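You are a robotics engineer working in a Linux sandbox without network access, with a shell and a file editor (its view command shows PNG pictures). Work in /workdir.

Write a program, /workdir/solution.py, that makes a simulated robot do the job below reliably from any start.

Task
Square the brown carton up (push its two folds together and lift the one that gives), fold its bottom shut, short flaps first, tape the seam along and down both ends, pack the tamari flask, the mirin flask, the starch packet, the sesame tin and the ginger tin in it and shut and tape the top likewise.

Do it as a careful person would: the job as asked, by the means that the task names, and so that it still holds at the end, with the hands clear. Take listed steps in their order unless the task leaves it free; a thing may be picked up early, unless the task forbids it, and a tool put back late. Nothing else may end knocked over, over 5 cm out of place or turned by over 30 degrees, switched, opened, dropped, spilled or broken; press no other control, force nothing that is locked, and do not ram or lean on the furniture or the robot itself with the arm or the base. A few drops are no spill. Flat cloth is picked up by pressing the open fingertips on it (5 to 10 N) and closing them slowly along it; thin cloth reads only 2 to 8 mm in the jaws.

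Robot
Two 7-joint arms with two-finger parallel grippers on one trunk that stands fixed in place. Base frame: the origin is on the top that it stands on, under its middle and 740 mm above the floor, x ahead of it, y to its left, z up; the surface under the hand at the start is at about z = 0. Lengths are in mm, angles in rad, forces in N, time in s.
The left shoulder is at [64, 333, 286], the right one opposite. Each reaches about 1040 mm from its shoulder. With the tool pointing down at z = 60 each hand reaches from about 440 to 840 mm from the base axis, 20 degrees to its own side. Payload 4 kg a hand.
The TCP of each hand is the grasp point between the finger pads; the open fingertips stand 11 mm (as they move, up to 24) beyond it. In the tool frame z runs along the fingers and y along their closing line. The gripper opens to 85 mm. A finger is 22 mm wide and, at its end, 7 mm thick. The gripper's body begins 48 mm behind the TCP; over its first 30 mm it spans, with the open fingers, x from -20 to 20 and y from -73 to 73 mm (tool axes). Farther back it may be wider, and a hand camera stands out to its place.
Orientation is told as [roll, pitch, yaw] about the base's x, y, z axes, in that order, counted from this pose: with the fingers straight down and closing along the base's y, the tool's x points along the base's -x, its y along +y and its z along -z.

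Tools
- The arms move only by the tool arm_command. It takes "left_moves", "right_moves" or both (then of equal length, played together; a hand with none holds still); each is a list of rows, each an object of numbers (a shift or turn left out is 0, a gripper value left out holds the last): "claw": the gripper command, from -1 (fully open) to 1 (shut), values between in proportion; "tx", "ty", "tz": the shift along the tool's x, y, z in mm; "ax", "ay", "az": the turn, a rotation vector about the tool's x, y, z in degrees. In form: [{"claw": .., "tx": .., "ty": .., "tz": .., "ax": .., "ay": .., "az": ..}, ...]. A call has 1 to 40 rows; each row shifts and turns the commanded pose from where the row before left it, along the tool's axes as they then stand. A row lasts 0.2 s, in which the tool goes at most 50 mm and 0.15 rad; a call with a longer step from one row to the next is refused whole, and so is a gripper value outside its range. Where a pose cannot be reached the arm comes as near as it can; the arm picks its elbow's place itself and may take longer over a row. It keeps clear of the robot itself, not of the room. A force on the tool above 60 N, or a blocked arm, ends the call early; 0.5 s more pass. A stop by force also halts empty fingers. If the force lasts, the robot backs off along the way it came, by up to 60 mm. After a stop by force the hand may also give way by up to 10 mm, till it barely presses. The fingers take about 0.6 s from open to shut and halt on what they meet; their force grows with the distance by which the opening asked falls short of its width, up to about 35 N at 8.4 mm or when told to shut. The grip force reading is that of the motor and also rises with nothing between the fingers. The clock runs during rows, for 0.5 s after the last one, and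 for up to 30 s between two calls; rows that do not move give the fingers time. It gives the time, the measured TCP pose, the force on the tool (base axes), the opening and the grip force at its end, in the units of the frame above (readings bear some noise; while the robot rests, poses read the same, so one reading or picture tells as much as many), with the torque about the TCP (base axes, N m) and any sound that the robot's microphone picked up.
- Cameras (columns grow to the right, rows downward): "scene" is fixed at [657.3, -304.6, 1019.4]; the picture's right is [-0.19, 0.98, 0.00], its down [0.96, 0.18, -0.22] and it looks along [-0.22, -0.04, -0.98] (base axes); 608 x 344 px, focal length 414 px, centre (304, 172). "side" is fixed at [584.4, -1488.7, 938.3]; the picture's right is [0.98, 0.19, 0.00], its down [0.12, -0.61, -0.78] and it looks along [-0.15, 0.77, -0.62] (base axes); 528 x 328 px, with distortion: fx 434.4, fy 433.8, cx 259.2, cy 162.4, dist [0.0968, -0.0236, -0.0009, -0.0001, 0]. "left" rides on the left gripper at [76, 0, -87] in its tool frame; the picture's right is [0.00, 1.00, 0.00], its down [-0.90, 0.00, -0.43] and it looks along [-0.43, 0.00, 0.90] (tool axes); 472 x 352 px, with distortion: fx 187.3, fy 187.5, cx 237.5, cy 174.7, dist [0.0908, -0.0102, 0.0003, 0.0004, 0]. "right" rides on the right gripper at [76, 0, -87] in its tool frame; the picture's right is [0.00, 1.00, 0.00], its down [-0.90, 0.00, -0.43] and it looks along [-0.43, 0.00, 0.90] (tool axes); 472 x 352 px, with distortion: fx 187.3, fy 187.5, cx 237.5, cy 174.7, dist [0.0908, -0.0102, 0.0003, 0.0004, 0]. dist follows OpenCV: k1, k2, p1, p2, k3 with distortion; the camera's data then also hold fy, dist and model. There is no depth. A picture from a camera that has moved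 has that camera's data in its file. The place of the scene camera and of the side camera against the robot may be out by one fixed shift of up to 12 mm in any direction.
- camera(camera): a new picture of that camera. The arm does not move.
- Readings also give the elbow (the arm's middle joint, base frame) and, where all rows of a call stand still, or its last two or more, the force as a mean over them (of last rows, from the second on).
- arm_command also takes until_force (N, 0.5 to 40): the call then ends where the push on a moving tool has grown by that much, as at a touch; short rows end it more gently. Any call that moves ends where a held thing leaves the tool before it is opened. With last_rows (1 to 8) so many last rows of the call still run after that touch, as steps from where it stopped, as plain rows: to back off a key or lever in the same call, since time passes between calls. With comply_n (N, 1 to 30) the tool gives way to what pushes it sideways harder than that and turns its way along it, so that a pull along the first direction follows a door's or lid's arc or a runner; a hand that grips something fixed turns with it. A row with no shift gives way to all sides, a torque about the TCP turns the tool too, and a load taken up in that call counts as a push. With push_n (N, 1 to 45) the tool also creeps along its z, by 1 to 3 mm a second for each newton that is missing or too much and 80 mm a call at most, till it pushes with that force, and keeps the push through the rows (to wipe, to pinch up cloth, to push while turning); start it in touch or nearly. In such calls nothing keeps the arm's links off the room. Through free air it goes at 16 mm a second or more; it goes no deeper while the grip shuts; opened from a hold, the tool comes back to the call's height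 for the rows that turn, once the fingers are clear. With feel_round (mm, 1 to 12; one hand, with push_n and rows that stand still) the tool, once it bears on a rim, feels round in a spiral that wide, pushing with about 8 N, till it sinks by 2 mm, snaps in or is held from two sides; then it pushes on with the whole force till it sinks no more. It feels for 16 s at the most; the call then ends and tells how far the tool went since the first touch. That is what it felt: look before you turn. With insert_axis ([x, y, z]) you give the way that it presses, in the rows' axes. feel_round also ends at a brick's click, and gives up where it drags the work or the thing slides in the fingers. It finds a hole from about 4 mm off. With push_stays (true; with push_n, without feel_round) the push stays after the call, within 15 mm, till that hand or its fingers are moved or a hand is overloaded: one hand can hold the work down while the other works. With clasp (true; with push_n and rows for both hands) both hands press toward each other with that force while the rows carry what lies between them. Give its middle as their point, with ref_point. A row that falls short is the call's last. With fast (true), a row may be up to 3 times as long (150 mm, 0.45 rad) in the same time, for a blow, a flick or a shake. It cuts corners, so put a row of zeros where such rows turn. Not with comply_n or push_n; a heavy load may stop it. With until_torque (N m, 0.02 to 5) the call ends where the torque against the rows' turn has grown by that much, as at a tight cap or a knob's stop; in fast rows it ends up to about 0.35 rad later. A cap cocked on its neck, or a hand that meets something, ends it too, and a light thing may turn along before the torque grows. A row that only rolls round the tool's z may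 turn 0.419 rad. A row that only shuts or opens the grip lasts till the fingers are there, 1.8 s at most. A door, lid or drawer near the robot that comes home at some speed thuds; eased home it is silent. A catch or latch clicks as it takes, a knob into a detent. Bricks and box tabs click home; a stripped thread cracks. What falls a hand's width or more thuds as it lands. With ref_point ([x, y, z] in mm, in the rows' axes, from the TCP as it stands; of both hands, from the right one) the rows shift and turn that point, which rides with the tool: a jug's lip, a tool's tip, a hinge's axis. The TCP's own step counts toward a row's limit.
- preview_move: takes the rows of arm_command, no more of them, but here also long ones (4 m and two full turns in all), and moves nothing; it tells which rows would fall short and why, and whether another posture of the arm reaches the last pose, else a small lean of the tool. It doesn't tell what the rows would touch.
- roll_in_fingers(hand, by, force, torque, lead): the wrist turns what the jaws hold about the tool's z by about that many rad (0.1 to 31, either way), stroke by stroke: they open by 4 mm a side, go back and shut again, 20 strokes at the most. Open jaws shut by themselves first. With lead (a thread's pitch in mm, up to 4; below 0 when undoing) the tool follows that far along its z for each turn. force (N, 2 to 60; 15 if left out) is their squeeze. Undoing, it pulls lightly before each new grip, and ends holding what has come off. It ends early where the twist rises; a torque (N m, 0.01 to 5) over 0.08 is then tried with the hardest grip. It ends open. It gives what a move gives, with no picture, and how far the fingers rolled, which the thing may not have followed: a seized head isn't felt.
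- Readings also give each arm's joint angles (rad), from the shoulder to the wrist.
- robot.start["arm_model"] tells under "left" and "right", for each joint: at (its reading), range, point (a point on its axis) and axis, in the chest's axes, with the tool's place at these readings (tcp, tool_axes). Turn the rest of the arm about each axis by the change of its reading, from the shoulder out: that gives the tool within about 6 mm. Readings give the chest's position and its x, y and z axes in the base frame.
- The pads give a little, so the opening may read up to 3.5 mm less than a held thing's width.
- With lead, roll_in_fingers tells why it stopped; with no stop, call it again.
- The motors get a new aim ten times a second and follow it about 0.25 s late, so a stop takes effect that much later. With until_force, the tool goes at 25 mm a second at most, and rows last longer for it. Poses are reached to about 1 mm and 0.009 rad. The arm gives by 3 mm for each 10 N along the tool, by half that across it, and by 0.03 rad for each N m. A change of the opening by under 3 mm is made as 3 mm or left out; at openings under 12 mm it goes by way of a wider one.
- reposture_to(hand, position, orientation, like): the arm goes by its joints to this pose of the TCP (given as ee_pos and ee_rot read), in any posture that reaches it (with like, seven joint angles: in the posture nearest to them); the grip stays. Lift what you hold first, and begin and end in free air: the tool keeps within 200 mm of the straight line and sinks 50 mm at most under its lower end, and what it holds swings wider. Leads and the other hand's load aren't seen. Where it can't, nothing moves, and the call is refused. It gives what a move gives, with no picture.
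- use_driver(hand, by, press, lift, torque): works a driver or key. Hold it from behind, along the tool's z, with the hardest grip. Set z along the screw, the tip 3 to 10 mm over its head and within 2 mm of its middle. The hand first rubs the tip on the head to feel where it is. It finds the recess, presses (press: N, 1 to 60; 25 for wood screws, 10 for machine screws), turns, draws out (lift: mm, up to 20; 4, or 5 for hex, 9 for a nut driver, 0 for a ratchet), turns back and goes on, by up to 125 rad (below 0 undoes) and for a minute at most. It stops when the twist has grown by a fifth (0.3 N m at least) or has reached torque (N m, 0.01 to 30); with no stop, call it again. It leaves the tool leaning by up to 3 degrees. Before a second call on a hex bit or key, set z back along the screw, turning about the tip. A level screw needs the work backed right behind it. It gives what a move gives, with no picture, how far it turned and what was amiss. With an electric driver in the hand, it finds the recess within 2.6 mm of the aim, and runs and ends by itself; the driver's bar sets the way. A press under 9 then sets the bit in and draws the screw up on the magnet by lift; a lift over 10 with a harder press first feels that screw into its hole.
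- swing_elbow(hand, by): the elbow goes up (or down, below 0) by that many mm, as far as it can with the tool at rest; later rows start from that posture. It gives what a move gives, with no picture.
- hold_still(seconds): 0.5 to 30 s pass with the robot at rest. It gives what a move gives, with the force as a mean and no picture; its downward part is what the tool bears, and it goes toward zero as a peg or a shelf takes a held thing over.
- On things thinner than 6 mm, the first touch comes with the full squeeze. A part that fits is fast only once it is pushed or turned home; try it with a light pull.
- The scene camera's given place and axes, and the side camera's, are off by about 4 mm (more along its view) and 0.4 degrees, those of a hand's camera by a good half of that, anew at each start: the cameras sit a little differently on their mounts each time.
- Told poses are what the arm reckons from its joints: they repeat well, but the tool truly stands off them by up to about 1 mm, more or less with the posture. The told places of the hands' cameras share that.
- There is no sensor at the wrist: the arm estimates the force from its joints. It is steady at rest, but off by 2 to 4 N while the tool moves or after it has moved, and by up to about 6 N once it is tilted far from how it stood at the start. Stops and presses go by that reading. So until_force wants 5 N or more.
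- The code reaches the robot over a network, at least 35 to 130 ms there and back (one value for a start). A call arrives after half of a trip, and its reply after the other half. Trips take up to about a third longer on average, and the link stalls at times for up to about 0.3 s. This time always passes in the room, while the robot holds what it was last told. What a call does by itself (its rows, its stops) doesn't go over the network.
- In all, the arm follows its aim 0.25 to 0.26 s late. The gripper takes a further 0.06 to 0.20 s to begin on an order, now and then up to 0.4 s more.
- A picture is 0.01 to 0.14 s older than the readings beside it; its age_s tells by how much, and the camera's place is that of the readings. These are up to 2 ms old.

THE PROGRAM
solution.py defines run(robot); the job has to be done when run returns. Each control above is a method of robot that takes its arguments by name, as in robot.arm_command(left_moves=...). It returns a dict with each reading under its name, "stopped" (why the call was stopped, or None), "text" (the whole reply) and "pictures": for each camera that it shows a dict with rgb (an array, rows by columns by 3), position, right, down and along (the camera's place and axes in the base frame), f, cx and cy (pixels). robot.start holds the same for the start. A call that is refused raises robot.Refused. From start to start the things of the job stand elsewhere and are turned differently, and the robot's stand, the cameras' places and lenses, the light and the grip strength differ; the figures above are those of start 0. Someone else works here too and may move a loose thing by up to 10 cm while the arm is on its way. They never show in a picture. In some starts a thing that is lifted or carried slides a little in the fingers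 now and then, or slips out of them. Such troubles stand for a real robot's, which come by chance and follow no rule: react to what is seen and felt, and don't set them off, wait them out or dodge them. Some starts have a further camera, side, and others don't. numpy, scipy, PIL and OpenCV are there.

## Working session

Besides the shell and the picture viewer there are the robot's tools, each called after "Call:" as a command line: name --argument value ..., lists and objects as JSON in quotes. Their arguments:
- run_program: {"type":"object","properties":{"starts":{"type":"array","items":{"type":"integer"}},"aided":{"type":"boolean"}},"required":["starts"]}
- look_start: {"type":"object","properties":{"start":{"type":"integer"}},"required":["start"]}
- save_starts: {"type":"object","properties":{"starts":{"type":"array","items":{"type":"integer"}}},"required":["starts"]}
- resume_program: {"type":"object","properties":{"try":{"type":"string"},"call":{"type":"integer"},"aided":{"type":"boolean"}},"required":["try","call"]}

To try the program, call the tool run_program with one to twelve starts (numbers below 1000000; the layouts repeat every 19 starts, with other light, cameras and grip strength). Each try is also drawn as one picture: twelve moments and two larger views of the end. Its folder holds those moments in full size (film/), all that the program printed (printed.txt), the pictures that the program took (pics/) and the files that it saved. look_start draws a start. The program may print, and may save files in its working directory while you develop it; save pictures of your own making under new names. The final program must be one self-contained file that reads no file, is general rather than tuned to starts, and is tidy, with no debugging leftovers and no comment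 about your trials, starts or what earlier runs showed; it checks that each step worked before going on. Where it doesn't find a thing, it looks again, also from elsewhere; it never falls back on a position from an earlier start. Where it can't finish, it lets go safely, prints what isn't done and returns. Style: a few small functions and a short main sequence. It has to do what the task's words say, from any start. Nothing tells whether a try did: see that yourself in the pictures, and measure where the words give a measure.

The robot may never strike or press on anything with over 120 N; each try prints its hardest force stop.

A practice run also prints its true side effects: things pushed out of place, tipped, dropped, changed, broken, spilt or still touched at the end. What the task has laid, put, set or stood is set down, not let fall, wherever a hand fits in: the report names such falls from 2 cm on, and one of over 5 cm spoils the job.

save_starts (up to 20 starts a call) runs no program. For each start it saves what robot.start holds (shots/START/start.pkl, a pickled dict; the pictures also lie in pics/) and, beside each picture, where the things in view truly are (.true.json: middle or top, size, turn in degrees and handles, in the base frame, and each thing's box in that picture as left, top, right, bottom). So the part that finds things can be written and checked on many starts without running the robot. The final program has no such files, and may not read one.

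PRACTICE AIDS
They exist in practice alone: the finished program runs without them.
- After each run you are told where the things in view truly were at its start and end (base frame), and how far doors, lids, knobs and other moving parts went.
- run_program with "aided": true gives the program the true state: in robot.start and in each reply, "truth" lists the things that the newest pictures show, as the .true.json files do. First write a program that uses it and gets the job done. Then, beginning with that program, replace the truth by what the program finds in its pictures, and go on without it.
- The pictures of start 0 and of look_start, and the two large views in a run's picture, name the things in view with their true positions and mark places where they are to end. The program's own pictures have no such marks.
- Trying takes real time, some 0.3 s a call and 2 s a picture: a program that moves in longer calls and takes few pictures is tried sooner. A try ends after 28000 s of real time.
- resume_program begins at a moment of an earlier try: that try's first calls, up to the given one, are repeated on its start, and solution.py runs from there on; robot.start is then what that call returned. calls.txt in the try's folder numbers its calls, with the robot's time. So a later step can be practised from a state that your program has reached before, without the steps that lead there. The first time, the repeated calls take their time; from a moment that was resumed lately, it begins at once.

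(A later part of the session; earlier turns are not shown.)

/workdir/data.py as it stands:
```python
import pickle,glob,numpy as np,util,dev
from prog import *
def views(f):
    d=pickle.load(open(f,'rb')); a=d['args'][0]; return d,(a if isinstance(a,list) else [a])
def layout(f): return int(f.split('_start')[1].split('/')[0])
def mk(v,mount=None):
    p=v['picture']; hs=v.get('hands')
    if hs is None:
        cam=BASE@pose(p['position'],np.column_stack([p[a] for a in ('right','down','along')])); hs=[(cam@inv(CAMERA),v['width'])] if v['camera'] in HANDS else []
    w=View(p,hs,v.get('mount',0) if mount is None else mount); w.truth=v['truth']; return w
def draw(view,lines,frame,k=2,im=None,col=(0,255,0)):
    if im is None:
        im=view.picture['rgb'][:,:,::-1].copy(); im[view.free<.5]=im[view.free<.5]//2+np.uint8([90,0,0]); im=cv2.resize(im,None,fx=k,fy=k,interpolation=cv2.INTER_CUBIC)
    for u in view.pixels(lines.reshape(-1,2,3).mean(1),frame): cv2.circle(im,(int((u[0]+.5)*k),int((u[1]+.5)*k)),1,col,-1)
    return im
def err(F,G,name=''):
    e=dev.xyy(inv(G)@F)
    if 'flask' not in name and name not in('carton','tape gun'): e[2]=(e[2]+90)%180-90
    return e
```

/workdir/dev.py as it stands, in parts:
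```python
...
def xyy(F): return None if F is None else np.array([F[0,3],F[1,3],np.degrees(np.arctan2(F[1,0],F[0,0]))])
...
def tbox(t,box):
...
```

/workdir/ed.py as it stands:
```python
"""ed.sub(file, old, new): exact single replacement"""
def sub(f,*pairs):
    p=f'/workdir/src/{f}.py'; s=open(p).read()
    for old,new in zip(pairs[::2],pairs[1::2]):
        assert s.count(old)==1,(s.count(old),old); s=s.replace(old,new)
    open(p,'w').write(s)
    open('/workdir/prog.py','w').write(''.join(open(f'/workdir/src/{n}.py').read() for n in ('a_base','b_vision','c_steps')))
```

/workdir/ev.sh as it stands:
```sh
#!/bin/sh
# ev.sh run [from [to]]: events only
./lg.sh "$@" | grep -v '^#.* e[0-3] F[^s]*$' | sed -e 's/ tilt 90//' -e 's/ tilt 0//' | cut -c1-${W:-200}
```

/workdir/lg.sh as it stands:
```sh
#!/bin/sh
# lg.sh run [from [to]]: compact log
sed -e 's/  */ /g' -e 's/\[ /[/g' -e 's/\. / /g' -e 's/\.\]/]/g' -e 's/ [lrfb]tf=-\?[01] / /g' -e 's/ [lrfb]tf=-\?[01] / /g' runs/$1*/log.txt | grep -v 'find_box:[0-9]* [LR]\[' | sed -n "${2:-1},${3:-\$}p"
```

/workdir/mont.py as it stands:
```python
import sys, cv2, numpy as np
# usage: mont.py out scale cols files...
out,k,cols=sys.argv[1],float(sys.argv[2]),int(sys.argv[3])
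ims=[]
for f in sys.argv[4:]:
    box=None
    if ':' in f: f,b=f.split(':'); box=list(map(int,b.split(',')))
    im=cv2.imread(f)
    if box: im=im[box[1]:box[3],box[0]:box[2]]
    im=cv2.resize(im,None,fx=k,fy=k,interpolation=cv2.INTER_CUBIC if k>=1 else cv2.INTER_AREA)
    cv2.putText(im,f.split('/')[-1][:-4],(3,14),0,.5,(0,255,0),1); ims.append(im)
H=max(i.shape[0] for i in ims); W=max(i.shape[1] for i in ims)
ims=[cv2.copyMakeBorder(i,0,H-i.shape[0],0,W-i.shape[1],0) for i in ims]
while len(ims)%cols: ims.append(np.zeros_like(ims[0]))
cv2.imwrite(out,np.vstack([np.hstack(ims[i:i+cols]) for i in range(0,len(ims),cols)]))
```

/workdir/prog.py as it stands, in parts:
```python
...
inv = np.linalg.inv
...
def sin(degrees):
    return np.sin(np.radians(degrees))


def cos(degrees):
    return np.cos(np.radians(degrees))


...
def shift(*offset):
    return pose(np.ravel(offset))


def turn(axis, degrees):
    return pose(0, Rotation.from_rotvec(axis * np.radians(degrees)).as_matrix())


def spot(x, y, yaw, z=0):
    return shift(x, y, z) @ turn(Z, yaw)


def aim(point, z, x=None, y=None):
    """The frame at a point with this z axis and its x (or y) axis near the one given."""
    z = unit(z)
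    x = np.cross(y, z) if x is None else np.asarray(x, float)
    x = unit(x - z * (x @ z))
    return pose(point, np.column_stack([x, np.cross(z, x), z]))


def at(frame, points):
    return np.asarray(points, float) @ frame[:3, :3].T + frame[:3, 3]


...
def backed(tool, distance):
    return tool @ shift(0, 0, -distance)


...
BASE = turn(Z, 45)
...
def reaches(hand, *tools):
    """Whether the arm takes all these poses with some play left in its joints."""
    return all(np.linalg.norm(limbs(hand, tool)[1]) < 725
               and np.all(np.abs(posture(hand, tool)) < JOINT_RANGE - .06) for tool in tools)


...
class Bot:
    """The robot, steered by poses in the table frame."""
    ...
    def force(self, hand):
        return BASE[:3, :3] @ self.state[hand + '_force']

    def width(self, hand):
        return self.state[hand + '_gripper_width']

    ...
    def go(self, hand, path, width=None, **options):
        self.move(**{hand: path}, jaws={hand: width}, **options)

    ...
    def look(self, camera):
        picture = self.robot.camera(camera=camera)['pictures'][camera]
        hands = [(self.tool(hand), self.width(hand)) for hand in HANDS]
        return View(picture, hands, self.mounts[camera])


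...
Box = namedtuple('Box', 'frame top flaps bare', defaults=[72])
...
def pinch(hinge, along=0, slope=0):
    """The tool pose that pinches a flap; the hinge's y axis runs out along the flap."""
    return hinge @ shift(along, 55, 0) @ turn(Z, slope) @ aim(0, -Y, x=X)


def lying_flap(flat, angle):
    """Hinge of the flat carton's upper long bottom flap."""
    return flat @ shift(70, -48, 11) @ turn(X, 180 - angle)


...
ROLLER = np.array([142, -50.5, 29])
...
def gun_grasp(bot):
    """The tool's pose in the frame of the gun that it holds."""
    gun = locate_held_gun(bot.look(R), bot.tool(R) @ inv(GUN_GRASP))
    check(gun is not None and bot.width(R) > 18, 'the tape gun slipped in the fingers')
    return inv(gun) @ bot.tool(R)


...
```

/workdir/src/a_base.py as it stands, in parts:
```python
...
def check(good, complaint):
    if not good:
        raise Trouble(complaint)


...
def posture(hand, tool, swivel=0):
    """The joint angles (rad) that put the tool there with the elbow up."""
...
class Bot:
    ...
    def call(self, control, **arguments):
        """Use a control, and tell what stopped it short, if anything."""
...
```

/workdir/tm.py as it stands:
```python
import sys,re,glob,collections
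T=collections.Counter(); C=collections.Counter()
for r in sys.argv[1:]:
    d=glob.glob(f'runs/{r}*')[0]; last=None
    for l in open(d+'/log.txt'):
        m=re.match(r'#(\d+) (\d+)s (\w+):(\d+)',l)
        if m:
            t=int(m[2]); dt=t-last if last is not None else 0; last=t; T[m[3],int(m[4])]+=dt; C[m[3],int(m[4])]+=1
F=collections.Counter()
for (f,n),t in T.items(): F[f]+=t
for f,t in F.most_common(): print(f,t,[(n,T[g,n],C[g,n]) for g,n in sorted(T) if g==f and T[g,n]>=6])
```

Call:
resume_program --try "075_start195" --call 100 --aided true

```text
start 195: the program ran to its end; ended at 296 s after 70 calls; force stops 0; side effects: tape gun is still touched; picture: runs/076_start195/film.png
truly, at the start (base frame, mm): tamari flask middle [261.0, -511.0, 17.0], turned -32.0 degrees; brown carton inside top [409.0, -588.0, 74.0], turned -45.0 degrees; mirin flask middle [419.0, -318.0, 17.0], turned -132.0 degrees; starch packet middle [351.0, -393.0, 18.0], turned 141.0 degrees; sesame tin middle [409.0, -222.0, 19.0], turned -140.0 degrees; ginger tin middle [354.0, -294.0, 20.0], turned 160.0 degrees; brown carton front top flap middle [498.0, -499.0, 2.0], turned to 0.0 degrees (shut 90.0, open 0.0); brown carton left top flap middle [474.0, -480.0, 8.0], turned to 0.0 degrees (shut 90.0, open 0.0); brown carton left wall middle [418.0, -537.0, 8.0], turned to 2.0 degrees (shut 90.0, open 0.0); brown carton back top flap middle [597.0, -598.0, 11.0], turned to 0.0 degrees (shut 90.0, open 0.0); brown carton back wall middle [538.0, -657.0, 11.0], turned to 178.0 degrees (shut 90.0, open 0.0); brown carton right top flap middle [616.0, -622.0, 4.0], turned to -0.0 degrees (shut 90.0, open 0.0); brown carton right wall middle [559.0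, -678.0, 4.0], turned to 2.0 degrees (shut 90.0, open 0.0); brown carton left bottom flap middle [361.0, -593.0, 8.0], turned to 0.0 degrees (shut 90.0, open 0.0); brown carton front bottom flap middle [380.0, -617.0, 2.0], turned to 0.0 degrees (shut 90.0, open 0.0); brown carton back bottom flap middle [479.0, -716.0, 11.0], turned to 0.0 degrees (shut 90.0, open 0.0)
truly, at the end (base frame, mm): brown carton middle [139.0, -292.0, 119.0], turned -105.0 degrees; tamari flask middle [261.0, -511.0, 17.0], turned -32.0 degrees; brown carton inside top [208.0, -311.0, 161.0], turned -105.0 degrees; mirin flask middle [419.0, -318.0, 17.0], turned -132.0 degrees; starch packet middle [351.0, -393.0, 18.0], turned 141.0 degrees; sesame tin middle [409.0, -222.0, 19.0], turned -140.0 degrees; ginger tin middle [354.0, -294.0, 20.0], turned 160.0 degrees; red tape gun middle [213.0, -273.0, 270.0], turned 74.0 degrees; brown carton front bottom flap middle [173.0, -302.0, 167.0], turned to 89.6 degrees (shut 90.0, open 0.0); brown carton back bottom flap middle [243.0, -320.0, 167.0], turned to 89.6 degrees (shut 90.0, open 0.0); brown carton right bottom flap middle [190.0, -375.0, 163.0], turned to 89.6 degrees (shut 90.0, open 0.0); brown carton back wall middle [277.0, -330.0, 119.0], turned to 89.8 degrees (shut 90.0, open 0.0); brown carton right wall middle [181.0, -409.0, 119.0], turned to 90.2 degrees (shut 90.0, open 0.0); brown carton left top flap middle [235.0, -213.0, 39.0], turned to -0.1 degrees (shut 90.0, open 0.0); brown carton front top flap middle [139.0, -292.0, 35.0], turned to 0.4 degrees (shut 90.0, open 0.0); brown carton right top flap middle [181.0, -410.0, 39.0], turned to -0.8 degrees (shut 90.0, open 0.0)
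truly, parts that move: brown carton front top flap turns from 90 (shut) to 0 (open) degrees: 0 at the start, 0 to 5.4 on the way, 0.4 at the end; brown carton left top flap turns from 90 (shut) to 0 (open) degrees: 0 at the start, -0.1 to 0 on the way, -0.1 at the end; brown carton left wall turns from 90 (shut) to 0 (open) degrees: 2 at the start, 2 to 134.4 on the way, 90.2 at the end; brown carton back top flap turns from 90 (shut) to 0 (open) degrees: 0 at the start, -5.7 to 2.2 on the way, 2.2 at the end; brown carton back wall turns from 90 (shut) to 0 (open) degrees: 178 at the start, 45.6 to 178 on the way, 89.8 at the end; brown carton right top flap turns from 90 (shut) to 0 (open) degrees: -0 at the start, -1 to 0.4 on the way, -0.8 at the end; brown carton right wall turns from 90 (shut) to 0 (open) degrees: 2 at the start, 2 to 134.4 on the way, 90.2 at the end; brown carton left bottom flap turns from 90 (shut) to 0 (open) degrees: 0 at the start, 0 to 129.3 on the way, 89.6 at the end
FL [ 0.2 -0.7  9. ] w22.1 rip
90_3_82 box [-6.6 -1.9  1.3] 90 gun c[131.7  -0.9 153. ] dir69.4 FR [ 5.7 -0.2  7.6] FL [ 0.  -0.7  8.8] w22.1
75_2_81 box [-9.5 -2.8  1.3] 90 gun c[121.7   1.6 156. ] dir65.3 FR [10.2  0.1 10.5] FL [-2.2 -1.2  7. ] w22.3
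60_2_80 box [-23.5  -4.8   1.3] 90 gun c[117.1   3.4 156. ] dir64.1 FR [10.1  0.  12.1] FL [-3.5 -1.8  6.1] w22.8
20_0_67 box [-94.4  -4.7   1.3] 90 gun c[105.7   3.5 149. ] dir56.5 FR [1.7 0.8 2. ] FL [ 1.1 -2.1 -1.8] w22.1
-15_-1_55 box [-128.6   -5.3    1.3] 90 gun c[ 74.4   4.4 144. ] dir44.7 FR [2.8 0.9 0.8] FL [ 1.2 -1.9 -1.8] w22.1
-55_-3_42 box [-169.1   -5.7    1.3] 90 gun c[ 44.1   5.6 130. ] dir31.7 FR [ 2.  -0.   2.6] FL [ 1.1 -2.1 -1.9] w22.1
-90_-4_30 box [-204.3   -6.6    0.3] 90 gun c[ 18.9   6.5 113. ] dir20.2 FR [ 2.4 -2.3  2.7] FL [ 1.1 -2.1 -1.8] w22.1
-105_-3_30 box [-218.8   -6.7    1.3] 90 gun c[ 17.1   5.6 113. ] dir19.7 FR [3.3 0.1 2.2] FL [ 0.5 -0.4  0.2] w22.1
-112_-3_30 box [-226.4   -5.8    1.3] 90 gun c[ 17.4   4.7 113. ] dir19.7 FR [ 0.8 -1.3  0.5] FL [ 0.5 -0.5  0.3] w22.1
-117_-3_30 box [-231.5   -6.2    1.3] 90 gun c[ 17.1   5.6 113. ] dir19.1 FR [ 1.8 -0.7  1. ] FL [ 0.5 -0.4  0.2] w22.1
-122_-3_30 box [-235.9   -5.4    1.3] 90 gun c[ 16.4   4.4 114. ] dir19.1 FR [1.1 2.1 1.4] FL [ 0.5 -0.5  0.2] w22.1
-127_-3_30 box [-240.9   -5.8    1.3] 90 gun c[ 17.4   4.7 113. ] dir19.5 FR [1.9 1.4 3.7] FL [ 0.5 -0.5  0.2] w22.1
-132_-3_30 box [-245.1   -6.     1.3] 90 gun c[ 16.2   5.4 114. ] dir19.1 FR [ 0.6 -0.3  2.9] FL [ 0.6 -0.5  0.2] w22.1
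-137_-3_30 box [-251.4   -5.8    1.3] 90 gun c[ 17.1   5.6 113. ] dir19.5 FR [ 2.2 -1.4  2.9] FL [ 0.5 -0.5  0.1] w22.1
-137_-10_30 box [-252.3   -6.1    1.3] 90 gun c[ 18.4   4.9 107. ] dir19.1 FR [ 2.2 -0.8  1.4] FL [ 0.5 -0.5  0.2] w22.1
-137_-16_30 box [-252.3   -6.1    1.3] 90 gun c[ 18.4   4.9 103. ] dir17.8 FR [2.6 0.  7.6] FL [ 0.5 -0.5  0.2] w22.1
-132_-16_30 box [-252.3   -6.1    1.3] 90 gun c[ 23.4   5.2 101. ] dir19.0 FR [ 1.3 -0.5  5.6] FL [ 0.6 -0.5  0.1] w22.1
-127_-16_30 box [-252.3   -6.1    1.3] 90 gun c[ 27.8   4.3 100. ] dir19.1 FR [-0.1 -0.   4.8] FL [ 0.4 -0.4  0.2] w22.1
-122_-16_30 box [-252.3   -6.1    1.3] 90 gun c[ 33.9   4.9 100. ] dir19.5 FR [ 0.4 -2.2  3.3] FL [ 0.4 -0.4  0.1] w22.1 snap
-117_-16_30 box [-252.3   -6.1    1.3] 90 gun c[ 38.   5. 101.] dir19.0 FR [-0.2 -1.   2.5] FL [ 0.4 -0.4  0.2] w22.1
s box [-252.3   -6.1    1.3] 90 gun c[ 38.   5. 101.] dir19.0 FR [-0.2 -1.   2.5] FL [ 0.4 -0.4  0.2] w22.1
done
```

```bash
cd /workdir && head -14 runs/076_start195/printed.txt; python mont.py v/a.png 1 2 runs/076_start195/x_s.png runs/076_start195/film/03*.png 2>&1 | tail -1; ls runs/076_start195/film
```

```text
127_30_82 box [-2.5 -1.8  1.3] 90 gun c[159.9  -1.7 176. ] dir72.3 FR [-0.4  2.   2. ] FL [ 2.5 -0.5 10.2] w22.1
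127_-46_82 box [-2.5 -1.8  1.3] 90 gun c[158.7  -1.  100. ] dir72.4 FR [2.9 2.3 3.4] FL [ 2.7 -0.6 10.1] w22.1
119_-46_82 box [-2.5 -1.8  1.3] 90 gun c[151.4  -0.8 100. ] dir72.1 FR [-0.7  1.   3.6] FL [ 2.6 -0.6 10. ] w22.1
116_-46_82 box [-2.5 -1.8  1.3] 90 gun c[148.5  -1.6 100. ] dir72.3 FR [-0.1  2.2  3.3] FL [ 2.5 -0.7 10.1] w22.1
113_-46_82 box [-2.5 -1.8  1.3] 90 gun c[146.3  -1.2 100. ] dir71.7 FR [0.8 0.9 3.3] FL [ 2.5 -0.7 10.1] w22.1
110_-46_82 box [-2.5 -1.8  1.3] 90 gun c[144.1  -0.7 101. ] dir71.0 FR [4.2 2.3 1.1] FL [ 2.5 -0.7 10.2] w22.1
107_-46_82 box [-3.5 -2.   1.3] 90 gun c[142.9  -0.  101. ] dir71.0 FR [4.6 0.6 2. ] FL [ 1.3 -1.  10. ] w22.1 rip
104_-46_82 box [-4.4 -2.3  1.3] 90 gun c[141.9  -0.3 101. ] dir70.3 FR [5.3 0.5 2.7] FL [ 0.8 -1.4  9.9] w22.1
101_-46_82 box [-4.4 -2.3  1.3] 90 gun c[139.7   0.2 102. ] dir69.5 FR [6.6 1.  1.8] FL [-0.  -1.3  9.6] w22.1
101_-30_82 box [-5.4 -2.6  1.3] 90 gun c[140.7   0.4 118. ] dir69.5 FR [3.8 0.9 3. ] FL [-0.3 -1.3  9.5] w22.1 rip
101_-15_82 box [-5.7 -1.6  1.3] 90 gun c[140.   -0.8 133. ] dir70.1 FR [5.4 1.4 2.8] FL [-0.5 -0.9  9.8] w22.1 rip
101_-5_82 box [-6.6 -1.9  1.3] 90 gun c[140.7   0.4 142. ] dir70.1 FR [ 4.3 -0.  -0.9] FL [-0.5 -0.7  9.8] w22.1
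98_3_82 box [-6.6 -1.9  1.3] 90 gun c[136.8  -0.6 152. ] dir70.8 FR [ 3.9 -0.1  6.6] FL [ 0.2 -0.7  9. ] w22.1 rip
90_3_82 box [-6.6 -1.9  1.3] 90 gun c[131.7  -0.9 153. ] dir69.4 FR [ 5.7 -0.2  7.6] FL [ 0.  -0.7  8.8] w22.1
00_0s.png
01_37s.png
02_55s.png
03_66s.png
04_86s.png
05_108s.png
06_129s.png
07_164s.png
08_199s.png
09_221s.png
10_260s.png
11_296s.png
```

```bash
cd /workdir && cat > /tmp/head.py <<'E'
import sys; sys.path.insert(0,'/workdir')
import dev, prog as P, numpy as np, cv2
from prog import *
def state(bot,tag,cam='right',save=False):
    v=bot.look(cam); t=v.truth; T=dev.tbox(t,bot.box); B=bot.box.frame
    g=t.get('red tape gun'); s=''
    if g and T:
        c,k=at(inv(T.frame)@BASE,[g['centre'],g['handles'][0]]); d=c-k; a=np.degrees(np.arctan2(-d[2],d[0]))+9.8
        r=c-bot.box.top*Z+142*np.array([cos(a),0,-sin(a)])-50.5*np.array([sin(a),0,cos(a)]); s=f'r{r.round()} a{a:.0f}'
    print(tag,'box',T and dev.xyy(inv(B)@T.frame)[:2].round(),s,'FR',(bot.force(R)@B[:3,:3]+3*Z)[::2].round(),'FL',(bot.force(L)@B[:3,:3])[::2].round(),f'w{bot.width(R):.0f}',*[l[7:] for l in bot.state['text'].split('\n') if l.startswith('heard')])
    if save: cv2.imwrite(f'x_{tag}.png',v.picture['rgb'][:,:,::-1])
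E
cat /tmp/head.py - > solution.py <<'E'
def main(robot):
    bot=Bot(robot); bot.box=box=Box(spot(240.5,145.6,118.7),169,(90,)*4); bot.carrying='tape gun'
    def gun(x, z, slope):
        return box.frame @ shift(x, 0, box.top + z) @ turn(Y, slope) @ aim(0, -Y, x=X) @ shift(-ROLLER)
    last=[(125,60,80)]
    def to(*b, step=5, **options):
        a=last[0]; last[0]=b
        count = int(max(np.hypot(b[0] - a[0], b[1] - a[1]) / step, abs(b[2] - a[2]) / 2)) + 1
        bot.go(R,[gun(*station) @ grasp for station in np.linspace(a, b, count + 1)[1:]], **options)
        state(bot,'%d_%d_%d'%b)
    grasp=P.gun_grasp(bot)
    to(127,30,82,step=20); to(127,-46,82,step=20)
    to(103,-46,82,step=3); to(103,-6,82); to(101,4,82); to(97,9,82); to(90,9,82); to(85,3,82); to(60,2,80)
    hold=partial(on_seam,box)
    bot.go(L, [hold(-55, 0, 30), hold(40, 105, 70)], 85)
    to(20,0,67); to(-15,-1,55); to(-55,-3,42); to(-90,-4,30.5)
    bot.go(L, [hold(45, 0, 30), hold(45, 0, -6)], step=15)
    to(-105,-3,30); to(-112,-3,30); to(-117,-3,30); to(-122,-3,30); to(-127,-3,30); to(-132,-3,30);  to(-137,-3,30); to(-137,-10,30); to(-137,-16,30)
    for x in (-132,-127,-122,-117): to(x,-16,30)
    state(bot,'s','side',True)
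def run(robot):
    dev.RUN.append('075_start195'); dev.go(robot,main)
E
```

```text
(no output)
```

Call:
resume_program --try "075_start195" --call 100 --aided true

```text
start 195: the program ran to its end; ended at 290 s after 56 calls; force stops 0; side effects: carton back bottom is still touched; carton front bottom is still touched; tape gun is still touched; picture: runs/077_start195/film.png
truly, at the start (base frame, mm): tamari flask middle [261.0, -511.0, 17.0], turned -32.0 degrees; brown carton inside top [409.0, -588.0, 74.0], turned -45.0 degrees; mirin flask middle [419.0, -318.0, 17.0], turned -132.0 degrees; starch packet middle [351.0, -393.0, 18.0], turned 141.0 degrees; sesame tin middle [409.0, -222.0, 19.0], turned -140.0 degrees; ginger tin middle [354.0, -294.0, 20.0], turned 160.0 degrees; brown carton front top flap middle [498.0, -499.0, 2.0], turned to 0.0 degrees (shut 90.0, open 0.0); brown carton left top flap middle [474.0, -480.0, 8.0], turned to 0.0 degrees (shut 90.0, open 0.0); brown carton left wall middle [418.0, -537.0, 8.0], turned to 2.0 degrees (shut 90.0, open 0.0); brown carton back top flap middle [597.0, -598.0, 11.0], turned to 0.0 degrees (shut 90.0, open 0.0); brown carton back wall middle [538.0, -657.0, 11.0], turned to 178.0 degrees (shut 90.0, open 0.0); brown carton right top flap middle [616.0, -622.0, 4.0], turned to -0.0 degrees (shut 90.0, open 0.0); brown carton right wall middle [559.0, -678.0, 4.0], turned to 2.0 degrees (shut 90.0, open 0.0); brown carton left bottom flap middle [361.0, -593.0, 8.0], turned to 0.0 degrees (shut 90.0, open 0.0); brown carton front bottom flap middle [380.0, -617.0, 2.0], turned to 0.0 degrees (shut 90.0, open 0.0); brown carton back bottom flap middle [479.0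, -716.0, 11.0], turned to 0.0 degrees (shut 90.0, open 0.0)
truly, at the end (base frame, mm): brown carton middle [205.0, -53.0, 119.0], turned -105.0 degrees; tamari flask middle [261.0, -511.0, 17.0], turned -32.0 degrees; brown carton inside top [274.0, -72.0, 161.0], turned -105.0 degrees; mirin flask middle [419.0, -318.0, 17.0], turned -132.0 degrees; starch packet middle [351.0, -393.0, 18.0], turned 141.0 degrees; sesame tin middle [409.0, -222.0, 19.0], turned -140.0 degrees; ginger tin middle [354.0, -294.0, 20.0], turned 160.0 degrees; brown carton front bottom flap middle [239.0, -63.0, 167.0], turned to 90.3 degrees (shut 90.0, open 0.0); brown carton back bottom flap middle [309.0, -83.0, 167.0], turned to 90.3 degrees (shut 90.0, open 0.0); red tape gun middle [215.0, -276.0, 269.0], turned 72.0 degrees; brown carton back wall middle [343.0, -92.0, 119.0], turned to 90.6 degrees (shut 90.0, open 0.0); brown carton right bottom flap middle [257.0, -137.0, 163.0], turned to 90.0 degrees (shut 90.0, open 0.0); brown carton right wall middle [248.0, -171.0, 119.0], turned to 89.4 degrees (shut 90.0, open 0.0); brown carton front top flap middle [205.0, -54.0, 35.0], turned to 0.6 degrees (shut 90.0, open 0.0); brown carton back top flap middle [342.0, -92.0, 35.0], turned to 2.1 degrees (shut 90.0, open 0.0); brown carton right top flap middle [247.0, -172.0, 39.0], turned to -0.8 degrees (shut 90.0, open 0.0)
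truly, parts that move: brown carton front top flap turns from 90 (shut) to 0 (open) degrees: 0 at the start, 0 to 1 on the way, 0.6 at the end; brown carton left top flap turns from 90 (shut) to 0 (open) degrees: 0 at the start, 0 to 0 on the way, 0 at the end; brown carton left wall turns from 90 (shut) to 0 (open) degrees: 2 at the start, 2 to 89.4 on the way, 89.4 at the end; brown carton back top flap turns from 90 (shut) to 0 (open) degrees: 0 at the start, 0 to 2.2 on the way, 2.1 at the end; brown carton back wall turns from 90 (shut) to 0 (open) degrees: 178 at the start, 90.6 to 178 on the way, 90.6 at the end; brown carton right top flap turns from 90 (shut) to 0 (open) degrees: -0 at the start, -0.9 to -0 on the way, -0.8 at the end; brown carton right wall turns from 90 (shut) to 0 (open) degrees: 2 at the start, 2 to 89.4 on the way, 89.4 at the end; brown carton left bottom flap turns from 90 (shut) to 0 (open) degrees: 0 at the start, 0 to 90.1 on the way, 90 at the end
127_30_82 box [-3. -2.] r[129.  -2.  28.] a82 FR [-1.  1.] FL [ 3. 10.] w22
127_-46_82 box [-3. -2.] r[130.  -2. -47.] a82 FR [3. 3.] FL [ 3. 10.] w22
103_-46_82 box [-4. -2.] r[118.  -0. -48.] a80 FR [5. 1.] FL [ 0. 11.] w22 rip
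103_-6_82 box [-4. -2.] r[118.  -1.  -7.] a79 FR [ 5. -0.] FL [-0. 11.] w22 rip
101_4_82 box [-4. -2.] r[111.  -0.   4.] a81 FR [4. 4.] FL [ 1. 11.] w22 rip
97_9_82 box [-4. -2.] r[104.  -1.   8.] a81 FR [2. 4.] FL [ 1. 10.] w22
90_9_82 box [-4. -2.] r[101.  -0.  11.] a80 FR [3. 7.] FL [ 0. 10.] w22
85_3_82 box [-4. -2.] r[98. -0. 10.] a80 FR [ 4. 21.] FL [ 0. 10.] w22
60_2_80 box [-4. -2.] r[74.  1. 11.] a78 FR [ 3. 27.] FL [ 1. 10.] w22 rip
20_0_67 box [-4. -2.] r[41.  3. 11.] a63 FR [ 4. 23.] FL [-0.  1.] w22 rip
-15_-1_55 box [-4. -2.] r[ 5.  2. 11.] a50 FR [ 4. 17.] FL [-0.  1.] w22 rip
-55_-3_42 box [-4. -2.] r[-37.   4.  12.] a37 FR [ 2. 14.] FL [-0.  1.] w22 rip, rip
-90_-4_30 box [-4. -2.] r[-74.   6.  12.] a26 FR [ 1. 11.] FL [-0.  1.] w22 rip
-105_-3_30 box [-4. -2.] r[-91.   5.  11.] a26 FR [ 4. 10.] FL [ 5. 26.] w22 rip
-112_-3_30 box [-4. -2.] r[-99.   5.  11.] a26 FR [ 2. 10.] FL [ 5. 26.] w22
-117_-3_30 box [-4. -2.] r[-107.    5.    7.] a27 FR [-2.  7.] FL [ 5. 26.] w22
-122_-3_30 box [-4. -2.] r[-116.    6.   -1.] a29 FR [ 2. -0.] FL [ 5. 26.] w22
-127_-3_30 box [-4. -2.] r[-120.    5.    1.] a29 FR [3. 0.] FL [ 5. 26.] w22
-132_-3_30 box [-4. -2.] r[-125.    6.    1.] a29 FR [3. 2.] FL [ 5. 26.] w22
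-137_-3_30 box [-4. -2.] r[-130.    6.    0.] a29 FR [3. 3.] FL [ 5. 26.] w22
-137_-10_30 box [-4. -2.] r[-130.    6.   -8.] a29 FR [1. 0.] FL [ 5. 26.] w22
-137_-16_30 box [-4. -2.] r[-131.    5.  -14.] a30 FR [-0.  1.] FL [ 5. 26.] w22
-132_-16_30 box [-4. -2.] r[-125.    6.  -12.] a29 FR [1. 0.] FL [ 5. 26.] w22
-127_-16_30 box [-4. -2.] r[-121.    5.  -14.] a29 FR [2. 3.] FL [ 5. 26.] w22
-122_-16_30 box [-4. -2.] r[-115.    6.  -12.] a29 FR [-1.  1.] FL [ 5. 26.] w22
-117_-16_30 box [-4. -2.] r[-115.    5.  -15.] a30 FR [-7.  3.] FL [ 5. 26.] w22 rip
s box [-4. -2.] r[-115.    4.  -15.] a30 FR [-7.  3.] FL [ 5. 26.] w22 rip
done
```

```bash
cd /workdir && for s in 192 206; do ./lg.sh 075_start$s | grep -B4 -A3 'refused' | cut -c1-150; done; ./ev.sh 075_start196 | head -20 | cut -c1-220
```

```text
TROUBLE seal:1018 the tape does not hold the seam
#132 322s back_off:656 R[314 55 260] e0 F[-0.9 -0.6 0.6] w85.1 
#133 324s back_off:660 R[316 8 427] e1 F[-1 -0 -1.3] w85.1 
 #139 find_box:639 locate_box q0.63 [240 149.7 121.4] [90 90 90 90] err [-0.2 1.4 -0.6] [0 0 -0 -0] [[179.6 113.1 119 ] yaw -58.0 tilt 90 bbf=90 bw=90
press_long_flaps:884 TROUBLE a move was refused: it found no way there; nothing moved
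 #145 find_box:639 locate_box q0.63 [240.1 149.4 121.1] [90 90 90 90] err [-0.5 1.5 -0.9] [0 0 -0 -0] [[179.6 113.1 119 ] yaw -58.0 tilt 90 bbf=90 bw=
press_long_flaps:884 TROUBLE a move was refused: it found no way there; nothing moved
 #151 find_box:639 locate_box q0.63 [240 149.7 121.4] [90 90 90 90] err [-0.2 1.4 -0.6] [0 0 -0 -0] [[179.6 113.1 119 ] yaw -58.0 tilt 90 bbf=90 bw=90
#152 347s press_long_flaps:884 L[267 99 262] e0 F[-0.1 0.8 -0.8] w85.1 
#153 350s press_long_flaps:885 L[266 99 182] e5 F[-1.1 -0.6 11.9] w85.5 
TROUBLE seal:1018 the tape does not hold the seam
#244 555s back_off:656 R[324 56 260] e0 F[-0.1 1 -0.5] w85.2 
#245 557s back_off:660 R[325 10 426] e1 F[-0.7 2.4 -0.5] w85.2 
 #251 find_box:639 locate_box q0.53 [250.4 149.6 121.5] [90 90 90 90] err [-5.4 -0.1 -0.5] [0 0 -0 -0] [[186.7 116 119 ] yaw -58.0 tilt 90 bbf=90 bw=9
press_long_flaps:884 TROUBLE a move was refused: it found no way there; nothing moved
 mounts [0.1 1.4 -2.8] [3.2 -0.5 -2.7] [83 75]
 #8 survey:607 locate q0.47 carton [735.2 10 85.5] err [0.3 -2.1 -0.5] 
 #10 close_in:623 locate q0.33 carton [736 10.4 85.7] err [0.8 -2.9 -0.3] 
#13 40s raise_flap:721 R[809 66 18] e4 F[-1.3 -2.4 5.2] w85.1 
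#14 41s raise_flap:722 R[811 66 20] e7 F[0.3 -1.1 8 ] w79.0 
#15 42s raise_flap:723 R[806 66 31] e8 F[2.9 -1.8 9.4] w79.0 
#16 44s raise_flap:724 R[808 66 34] e12 F[4.5 0.4 11.7] w66.9 
#17 46s raise_flap:725 R[780 69 51] e11 F[3.5 0.3 18.1] w66.1 
 #20 close_in:623 locate q0.27 carton [716.9 9.6 86.2] err [2 -3.5 -0.8] 
#25 58s take_carton:748 R[804 74 58] e5 F[-3.5 -1.8 5.9] w6.1 
TROUBLE take_carton:748 the flap is not between the fingers
#27 62s back_off:660 R[768 40 205] e6 F[-1.8 -1.5 -0.8] w17.9 
#28 63s raise_flap:717 R[767 40 205] e6 F[-0.9 -0.4 -0.9] w84.7 
 #30 close_in:623 locate q0.24 carton [698.1 7.1 89.1] err [0.1 -3.5 0.1] 
 #32 close_in:623 locate q0.21 carton [698 7.1 88.9] err [0.1 -3.4 -0.1] 
#35 71s raise_flap:721 R[767 66 18] e4 F[-2.9 -2.3 6.2] w85.1 
#36 73s raise_flap:722 R[769 67 21] e7 F[-1.8 -1.1 10.2] w78.3 
#37 74s raise_flap:723 R[762 67 28] e4 F[-0.4 -1.2 5 ] w79.0 
#38 76s raise_flap:724 R[765 67 32] e9 F[1.9 -1.6 8.2] w65.0 
#39 79s raise_flap:725 R[737 67 50] e8 F[2.9 -0.6 12.9] w65.0 
```

```bash
cd /workdir && ./lg.sh 075_start196 | sed -n '/^ #20 /,/^#26 /p;/^ #42 /,/^#52 /p' | cut -c1-190; python - <<'E'
import sys; sys.path.insert(0,'/workdir')
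from prog import *
for flat in (spot(716.9,9.6,86.2),spot(676,7,89)):
  def approach(angle, along, slope):
        grasp = pinch(lying_flap(flat, angle), along, slope)
        return backed(grasp, 45), grasp
  choices = [(angle, along, slope) for angle in (30, 40, 50, 62) for slope in (0, 15, 28) for along in (0, -40, -75)]
  print([c for c in choices if reaches(R,*approach(*c))][:6])
E
python tm.py 075_start203 | tail -30
```

```text
 #20 close_in:623 locate q0.27 carton [716.9 9.6 86.2] err [2 -3.5 -0.8] 
#21 52s take_carton:744 R[806 65 170] e0 F[-1.5 -0.8 -0.2] w77.1 
#22 54s take_carton:745 R[816 50 152] e1 F[-2.3 -1 -1.6] w77.1 
#23 55s take_carton:746 R[829 51 85] e1 F[-1.4 -1 1 ] w77.1 
#24 56s take_carton:747 R[804 74 54] e1 F[-0.8 -1.8 -0.1] w77.1 
#25 58s take_carton:748 R[804 74 58] e5 F[-3.5 -1.8 5.9] w6.1 
TROUBLE take_carton:748 the flap is not between the fingers
#26 60s back_off:656 R[802 75 59] e2 F[0.2 -1.5 -0.3] w17.9 
 #42 close_in:623 locate q0.20 carton [680.7 6.1 90.7] err [1.2 -1.5 0.7] 
#43 84s take_carton:744 R[766 66 170] e1 F[-0.6 -0.9 0.1] w77.1 
#44 87s take_carton:745 R[789 56 153] e1 F[-1.8 -0.6 -2 ] w77.1 
#45 88s take_carton:746 R[789 57 84] e0 F[-1.6 -1.1 0.9] w77.1 
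#46 89s take_carton:747 R[763 77 53] e0 F[-1.4 -1.7 -0.9] w77.1 
#47 90s take_carton:748 R[763 77 53] e0 F[-2.5 -1.3 0.3] w3.4 
#48 92s stand_carton:761 R[727 76 310] e1 F[-1.6 -1 -2.1] w3.4 
#49 99s stand_carton:763 R[680 -120 310] e1 F[-0.4 -0 -1 ] w3.4 
#50 104s stand_carton:763 R[490 20 310] e0 F[1.4 -0.1 -1.8] w3.4 
#51 107s stand_carton:763 R[330 150 310] e0 F[0.1 -1.6 0.2] w3.4 
#52 109s stand_carton:764 R[278 165 278] e0 F[-0.6 -1 -0.3] w3.4 
[(50, 0, 28), (50, -40, 28), (50, -75, 28), (62, -40, 0), (62, -75, 0), (62, 0, 15)]
[(50, -40, 15), (50, -75, 15), (50, 0, 28), (50, -40, 28), (50, -75, 28), (62, 0, 0)]
find_box 217 [(637, 38, 29), (638, 179, 28)]
run_tape 126 [(984, 13, 3), (986, 7, 3), (987, 9, 3), (988, 13, 3), (991, 12, 3), (993, 13, 3), (994, 9, 3), (995, 10, 3), (998, 7, 3), (1000, 10, 3), (1001, 8, 3)]
fold_long_flaps 98 [(864, 6, 2), (865, 19, 2), (868, 23, 2), (871, 15, 2), (876, 10, 2), (878, 6, 4)]
put 77 [(1148, 25, 5), (1151, 15, 5), (1154, 14, 5), (1157, 6, 5), (1158, 9, 5), (1159, 6, 5)]
close_in 67 [(622, 67, 11)]
shove 56 [(814, 14, 2), (816, 26, 4)]
bend_long_flaps 51 [(1077, 6, 2), (1078, 12, 2), (1079, 17, 2), (1080, 14, 2)]
survey 44 [(604, 39, 6)]
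turn_over 44 [(1056, 21, 2), (1061, 6, 1)]
pick 42 [(1127, 6, 5), (1130, 7, 5), (1131, 13, 5), (1133, 8, 5), (1137, 8, 5)]
fold_short_flaps 38 [(836, 6, 2), (837, 8, 2), (839, 8, 2), (840, 8, 2)]
stow_gun 38 [(960, 9, 3), (962, 6, 3), (963, 8, 3), (965, 6, 3)]
fetch_gun 30 [(937, 9, 3), (943, 6, 3)]
unfold 23 [(783, 7, 1)]
slide_gun 23 [(918, 8, 2)]
stand_carton 20 [(763, 11, 3)]
raise_flap 18 []
press_long_flaps 13 [(884, 10, 1)]
square_up 12 [(794, 12, 1)]
seal 10 [(1017, 10, 3)]
take_carton 8 []
back_off 3 []
pack_good 3 []
```

```bash
cd /workdir && cat /tmp/r9.py; for s in 192 196 203; do python /tmp/r9.py 075_start$s | cut -c1-160; done; grep -h "close_in.*locate" runs/075*/log.txt | awk '{print $4,$5}' | sed 's/q//' | sort -k2,2 -k1,1n | awk '{if($2!=p){printf "\n%s:",$2;p=$2} printf " %s",$1}'
```

```text
import sys; sys.path.insert(0,'/workdir')
from data import *
last={}
for f in sorted(glob.glob(f'runs/{sys.argv[1]}/see/*.pkl')):
    d,vs=views(f)
    for v in vs:
        for n,t in v['truth'].items():
            if n in GOODS:
                p=at(BASE,t['centre'])
                if n not in last or np.linalg.norm(p-last[n])>2.5: print(f.split('/')[-1],d['where'],n,p,t['yaw']+45); last[n]=p
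008_locate.pkl survey:607 tamari flask [ 623.7 -149.9   17. ] -21.0
008_locate.pkl survey:607 mirin flask [512.7 -67.2  17. ] 160.0
008_locate.pkl survey:607 starch packet [650.5 -43.8  18. ] 183.0
008_locate.pkl survey:607 sesame tin [539.5  31.8  19. ] 214.0
008_locate.pkl survey:607 ginger tin [731.9  44.5  20. ] 196.0
255_locate_box.pkl put:1149 tamari flask [262.3 156.3 222. ] 176.0
261_locate.pkl put:1160 tamari flask [270.1 248.9  24. ] 173.0
272_locate_box.pkl put:1149 mirin flask [264.5 196.6 240. ] -6.0
279_locate.pkl put:1160 tamari flask [270.8 259.5  24. ] 174.0
279_locate.pkl put:1160 mirin flask [265.9 209.3  24. ] -6.0
289_locate_box.pkl put:1149 starch packet [268.7 202.2 229. ] -5.0
295_locate.pkl put:1160 starch packet [258.8 111.7  25. ] -4.0
305_locate_box.pkl put:1149 sesame tin [293.4 157.7 232. ] -95.0
311_locate.pkl put:1160 sesame tin [217.8 171.1  24. ] -88.0
321_locate_box.pkl put:1149 ginger tin [213.5 168.3 232. ] -96.0
327_locate.pkl put:1160 ginger tin [290.6 163.3  24. ] -87.0
358_locate_box.pkl find_box:639 tamari flask [214.3 221.3  24. ] 210.0
358_locate_box.pkl find_box:639 mirin flask [239.7 178.9  24. ] 30.0
358_locate_box.pkl find_box:639 starch packet [292.   95.5  25. ] 33.0
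358_locate_box.pkl find_box:639 sesame tin [224.9 118.8  24. ] -52.0
358_locate_box.pkl find_box:639 ginger tin [287.8 156.3  24. ] -51.0
402_locate_held_gun.pkl gun_grasp:949 tamari flask [238.3 184.6  24. ] 212.0
402_locate_held_gun.pkl gun_grasp:949 mirin flask [264.5 142.8  24. ] 32.0
402_locate_held_gun.pkl gun_grasp:949 starch packet [318.2  60.8  25. ] 34.0
402_locate_held_gun.pkl gun_grasp:949 sesame tin [248.9  84.9  22. ] -51.0
402_locate_held_gun.pkl gun_grasp:949 ginger tin [312.5 121.6  24. ] -50.0
404_locate_held_gun.pkl gun_grasp:949 tamari flask [275.8 123.   24. ] 215.0
404_locate_held_gun.pkl gun_grasp:949 mirin flask [304.8  82.7  24. ] 35.0
404_locate_held_gun.pkl gun_grasp:949 starch packet [362.7   2.1  25. ] 37.0
404_locate_held_gun.pkl gun_grasp:949 sesame tin [292.   23.3  23. ] -48.0
404_locate_held_gun.pkl gun_grasp:949 ginger tin [354.3  62.9  24. ] -47.0
415_locate_held_gun.pkl gun_grasp:949 tamari flask [354.3   6.4  24. ] 216.0
415_locate_held_gun.pkl gun_grasp:949 mirin flask [383.3 -32.5  24. ] 36.0
415_locate_held_gun.pkl gun_grasp:949 starch packet [ 444.1 -111.7   25. ] 39.0
415_locate_held_gun.pkl gun_grasp:949 sesame tin [373.4 -93.3  23. ] -46.0
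415_locate_held_gun.pkl gun_grasp:949 ginger tin [434.2 -50.9  24. ] -45.0
008_locate.pkl survey:607 tamari flask [ 542.4 -187.4   17. ] 20.0
008_locate.pkl survey:607 mirin flask [530.3 -72.1  17. ] 112.0
008_locate.pkl survey:607 starch packet [524. 128.  18.] -18.0
008_locate.pkl survey:607 sesame tin [430.6 -31.8  19. ] -34.0
008_locate.pkl survey:607 ginger tin [550.8  30.4  20. ] 141.0
042_locate.pkl close_in:623 starch packet [516.9 126.6  18. ] -17.0
042_locate.pkl close_in:623 ginger tin [538.8  29.7  20. ] 136.0
071_locate_box.pkl find_box:639 tamari flask [ 542.4 -190.2   17. ] 17.0
071_locate_box.pkl find_box:639 starch packet [511.2 125.2  18. ] -18.0
071_locate_box.pkl find_box:639 ginger tin [535.3  29.   20. ] 134.0
365_locate_box.pkl put:1149 tamari flask [239.  152.7 224. ] 175.0
371_locate.pkl put:1160 tamari flask [244.7 246.1  24. ] 175.0
381_locate_box.pkl put:1149 mirin flask [239.7 195.9 239. ] 175.0
388_locate.pkl put:1160 tamari flask [244.7 257.4  24. ] 175.0
388_locate.pkl put:1160 mirin flask [243.2 207.9  24. ] 175.0
398_locate_box.pkl put:1149 starch packet [243.2 200.8 228. ] 175.0
404_locate.pkl put:1160 starch packet [238.3 108.2  25. ] 175.0
414_locate_box.pkl put:1149 sesame tin [272.9 158.4 231. ] -7.0
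420_locate.pkl put:1160 sesame tin [197.3 170.4  23. ] -11.0
430_locate_box.pkl put:1149 ginger tin [191.6 164.8 233. ] 174.0
436_locate.pkl put:1160 ginger tin [269.4 160.5  25. ] 172.0
467_locate_box.pkl find_box:639 tamari flask [213.5 220.6  24. ] 210.0
467_locate_box.pkl find_box:639 mirin flask [239.7 178.9  24. ] 210.0
467_locate_box.pkl find_box:639 starch packet [293.4  94.   25. ] 210.0
467_locate_box.pkl find_box:639 sesame tin [224.2 122.3  23. ] 24.0
467_locate_box.pkl find_box:639 ginger tin [287.8 154.9  25. ] 207.0
008_locate.pkl survey:607 tamari flask [ 497.1 -219.9   17. ] 170.0
008_locate.pkl survey:607 mirin flask [ 504.9 -125.9   17. ] -22.0
008_locate.pkl survey:607 starch packet [428.5   0.   18. ] 212.0
008_locate.pkl survey:607 sesame tin [545.2 -36.1  19. ] -99.0
008_locate.pkl survey:607 ginger tin [568.5 106.1  20. ] 183.0
244_locate_box.pkl put:1149 tamari flask [230.5 155.6 226. ] -2.0
250_locate.pkl put:1160 tamari flask [241.8 246.1  24. ] -8.0
260_locate_box.pkl put:1149 mirin flask [239.7 195.9 239. ] 175.0
267_locate.pkl put:1160 tamari flask [242.5 256.7  24. ] -4.0
267_locate.pkl put:1160 mirin flask [241.8 206.5  24. ] 174.0
277_locate_box.pkl put:1149 starch packet [241.8 200.8 228. ] -10.0
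283_locate.pkl put:1160 starch packet [233.3 107.5  25. ] -4.0
293_locate_box.pkl put:1149 sesame tin [269.4 157.7 232. ] -36.0
299_locate.pkl put:1160 sesame tin [192.3 166.9  24. ] -32.0
309_locate_box.pkl put:1149 ginger tin [187.4 164.8 232. ] -123.0
315_locate.pkl put:1160 tamari flask [246.1 256.   24. ] -3.0
315_locate.pkl put:1160 mirin flask [246.1 205.1  24. ] 175.0
315_locate.pkl put:1160 starch packet [239.  106.1  25. ] -3.0
315_locate.pkl put:1160 sesame tin [198.7 164.8  24. ] -31.0
315_locate.pkl put:1160 ginger tin [278.6 159.8  24. ] -123.0
346_locate_box.pkl find_box:639 tamari flask [215.7 221.3  24. ] 31.0
346_locate_box.pkl find_box:639 mirin flask [243.2 179.6  24. ] 209.0
346_locate_box.pkl find_box:639 starch packet [293.4  94.   25. ] 31.0
346_locate_box.pkl find_box:639 sesame tin [227.  119.5  24. ] 4.0
346_locate_box.pkl find_box:639 ginger tin [295.6 161.2  24. ] -89.0
373_locate_box.pkl find_box:639 tamari flask [212.8 221.3  24. ] 31.0
389_locate_held_gun.pkl gun_grasp:949 tamari flask [214.3 218.5  24. ] 31.0
389_locate_held_gun.pkl gun_grasp:949 sesame tin [227.7 116.   24. ] 4.0

carton: 0.08 0.09 0.17 0.17 0.20 0.21 0.21 0.24 0.26 0.27 0.27 0.27 0.28 0.30 0.31 0.33 0.33 0.38 0.39
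ginger: 0.62 0.66 0.71
mirin: 0.53 0.62 0.64
sesame: 0.45 0.54 0.60
starch: 0.18 0.33 0.37
tamari: 0.58 0.59 0.66
tape: 0.43 0.44 0.45 0.45 0.45 0.46 0.51 0.51 0.51 0.51 0.52 0.52 0.52 0.56 0.59 0.59 0.59 0.60 0.61 0.61 0.62 0.62 0.62 0.63 0.63 0.63 0.64 0.64 0.65 0.66 0.66 0.66 0.66 0.69
```

```bash
cd /workdir && cat /tmp/r2.py; python /tmp/r2.py runs/075_start203/see/415_is_taped.pkl runs/075_start192/see/197_is_taped.pkl; python -c "
from PIL import Image; print(Image.open('v/a.png').size)"
```

```text
import sys; sys.path.insert(0,'/workdir')
from data import *
import prog as P
ims=[]
for f in sys.argv[1:]:
    d,vs=views(f); V=[mk(v) for v in vs]; box=Box(*d['args'][1]['box'])
    P.is_taped(V,box); print(f,np.round(P.NOTE2,2)*100)
    pts=[[x,y,box.top] for x in range(-90,91,30) for y in (-10,10,-46,46)]+[[104*s,y,box.top-26] for s in (1,-1) for y in (-10,10,-46,46)]
    for v in V:
        im=draw(v,np.repeat(np.array(pts,float)[:,None],2,1),box.frame,k=2)
        c=v.pixels(np.array([[0,0,box.top-20.]]),box.frame)[0]*2; x,y=int(np.clip(c[0]-190,0,944-380)),int(np.clip(c[1]-190,0,704-380))
        ims.append(im[y:y+380,x:x+380])
cv2.imwrite('v/a.png',np.vstack([np.hstack(ims[i:i+4]) for i in range(0,len(ims),4)]))
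(1280, 400)Traceback (most recent call last):
  File "/tmp/r2.py", line 7, in <module>
    P.is_taped(V,box); print(f,np.round(P.NOTE2,2)*100)
                                        ^^^^^^^
AttributeError: module 'prog' has no attribute 'NOTE2'. Did you mean: 'NOTE'?
```

```bash
cd /workdir && sed -i 's/P.NOTE2,2/P.NOTE[-9:],2/' /tmp/r2.py && python /tmp/r2.py runs/075_start203/see/415_is_taped.pkl runs/075_start192/see/197_is_taped.pkl && python - <<'E'
from ed import sub
sub('a_base','''        self.goal[hand] = tool
        stop = self.call('reposture_to', hand=hand, position=target[:3, 3].tolist(),
                         orientation=Rotation.from_matrix(target[:3, :3]).as_euler('xyz').tolist(),
                         like=posture(hand, tool, swivel).tolist())
        check(not stop, stop)
''','''        self.goal[hand] = tool
        stop = self.call('reposture_to', hand=hand, position=target[:3, 3].tolist(),
                         orientation=Rotation.from_matrix(target[:3, :3]).as_euler('xyz').tolist(),
                         like=posture(hand, tool, swivel).tolist())
        check(not stop, stop)
''')
E
```

```text
runs/075_start203/see/415_is_taped.pkl [19. 18. 19. 18. 18. 17.  2.  7. 17.]
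runs/075_start192/see/197_is_taped.pkl [20. 20. 20. 19. 18. 17.  2. 12. 18.]
```

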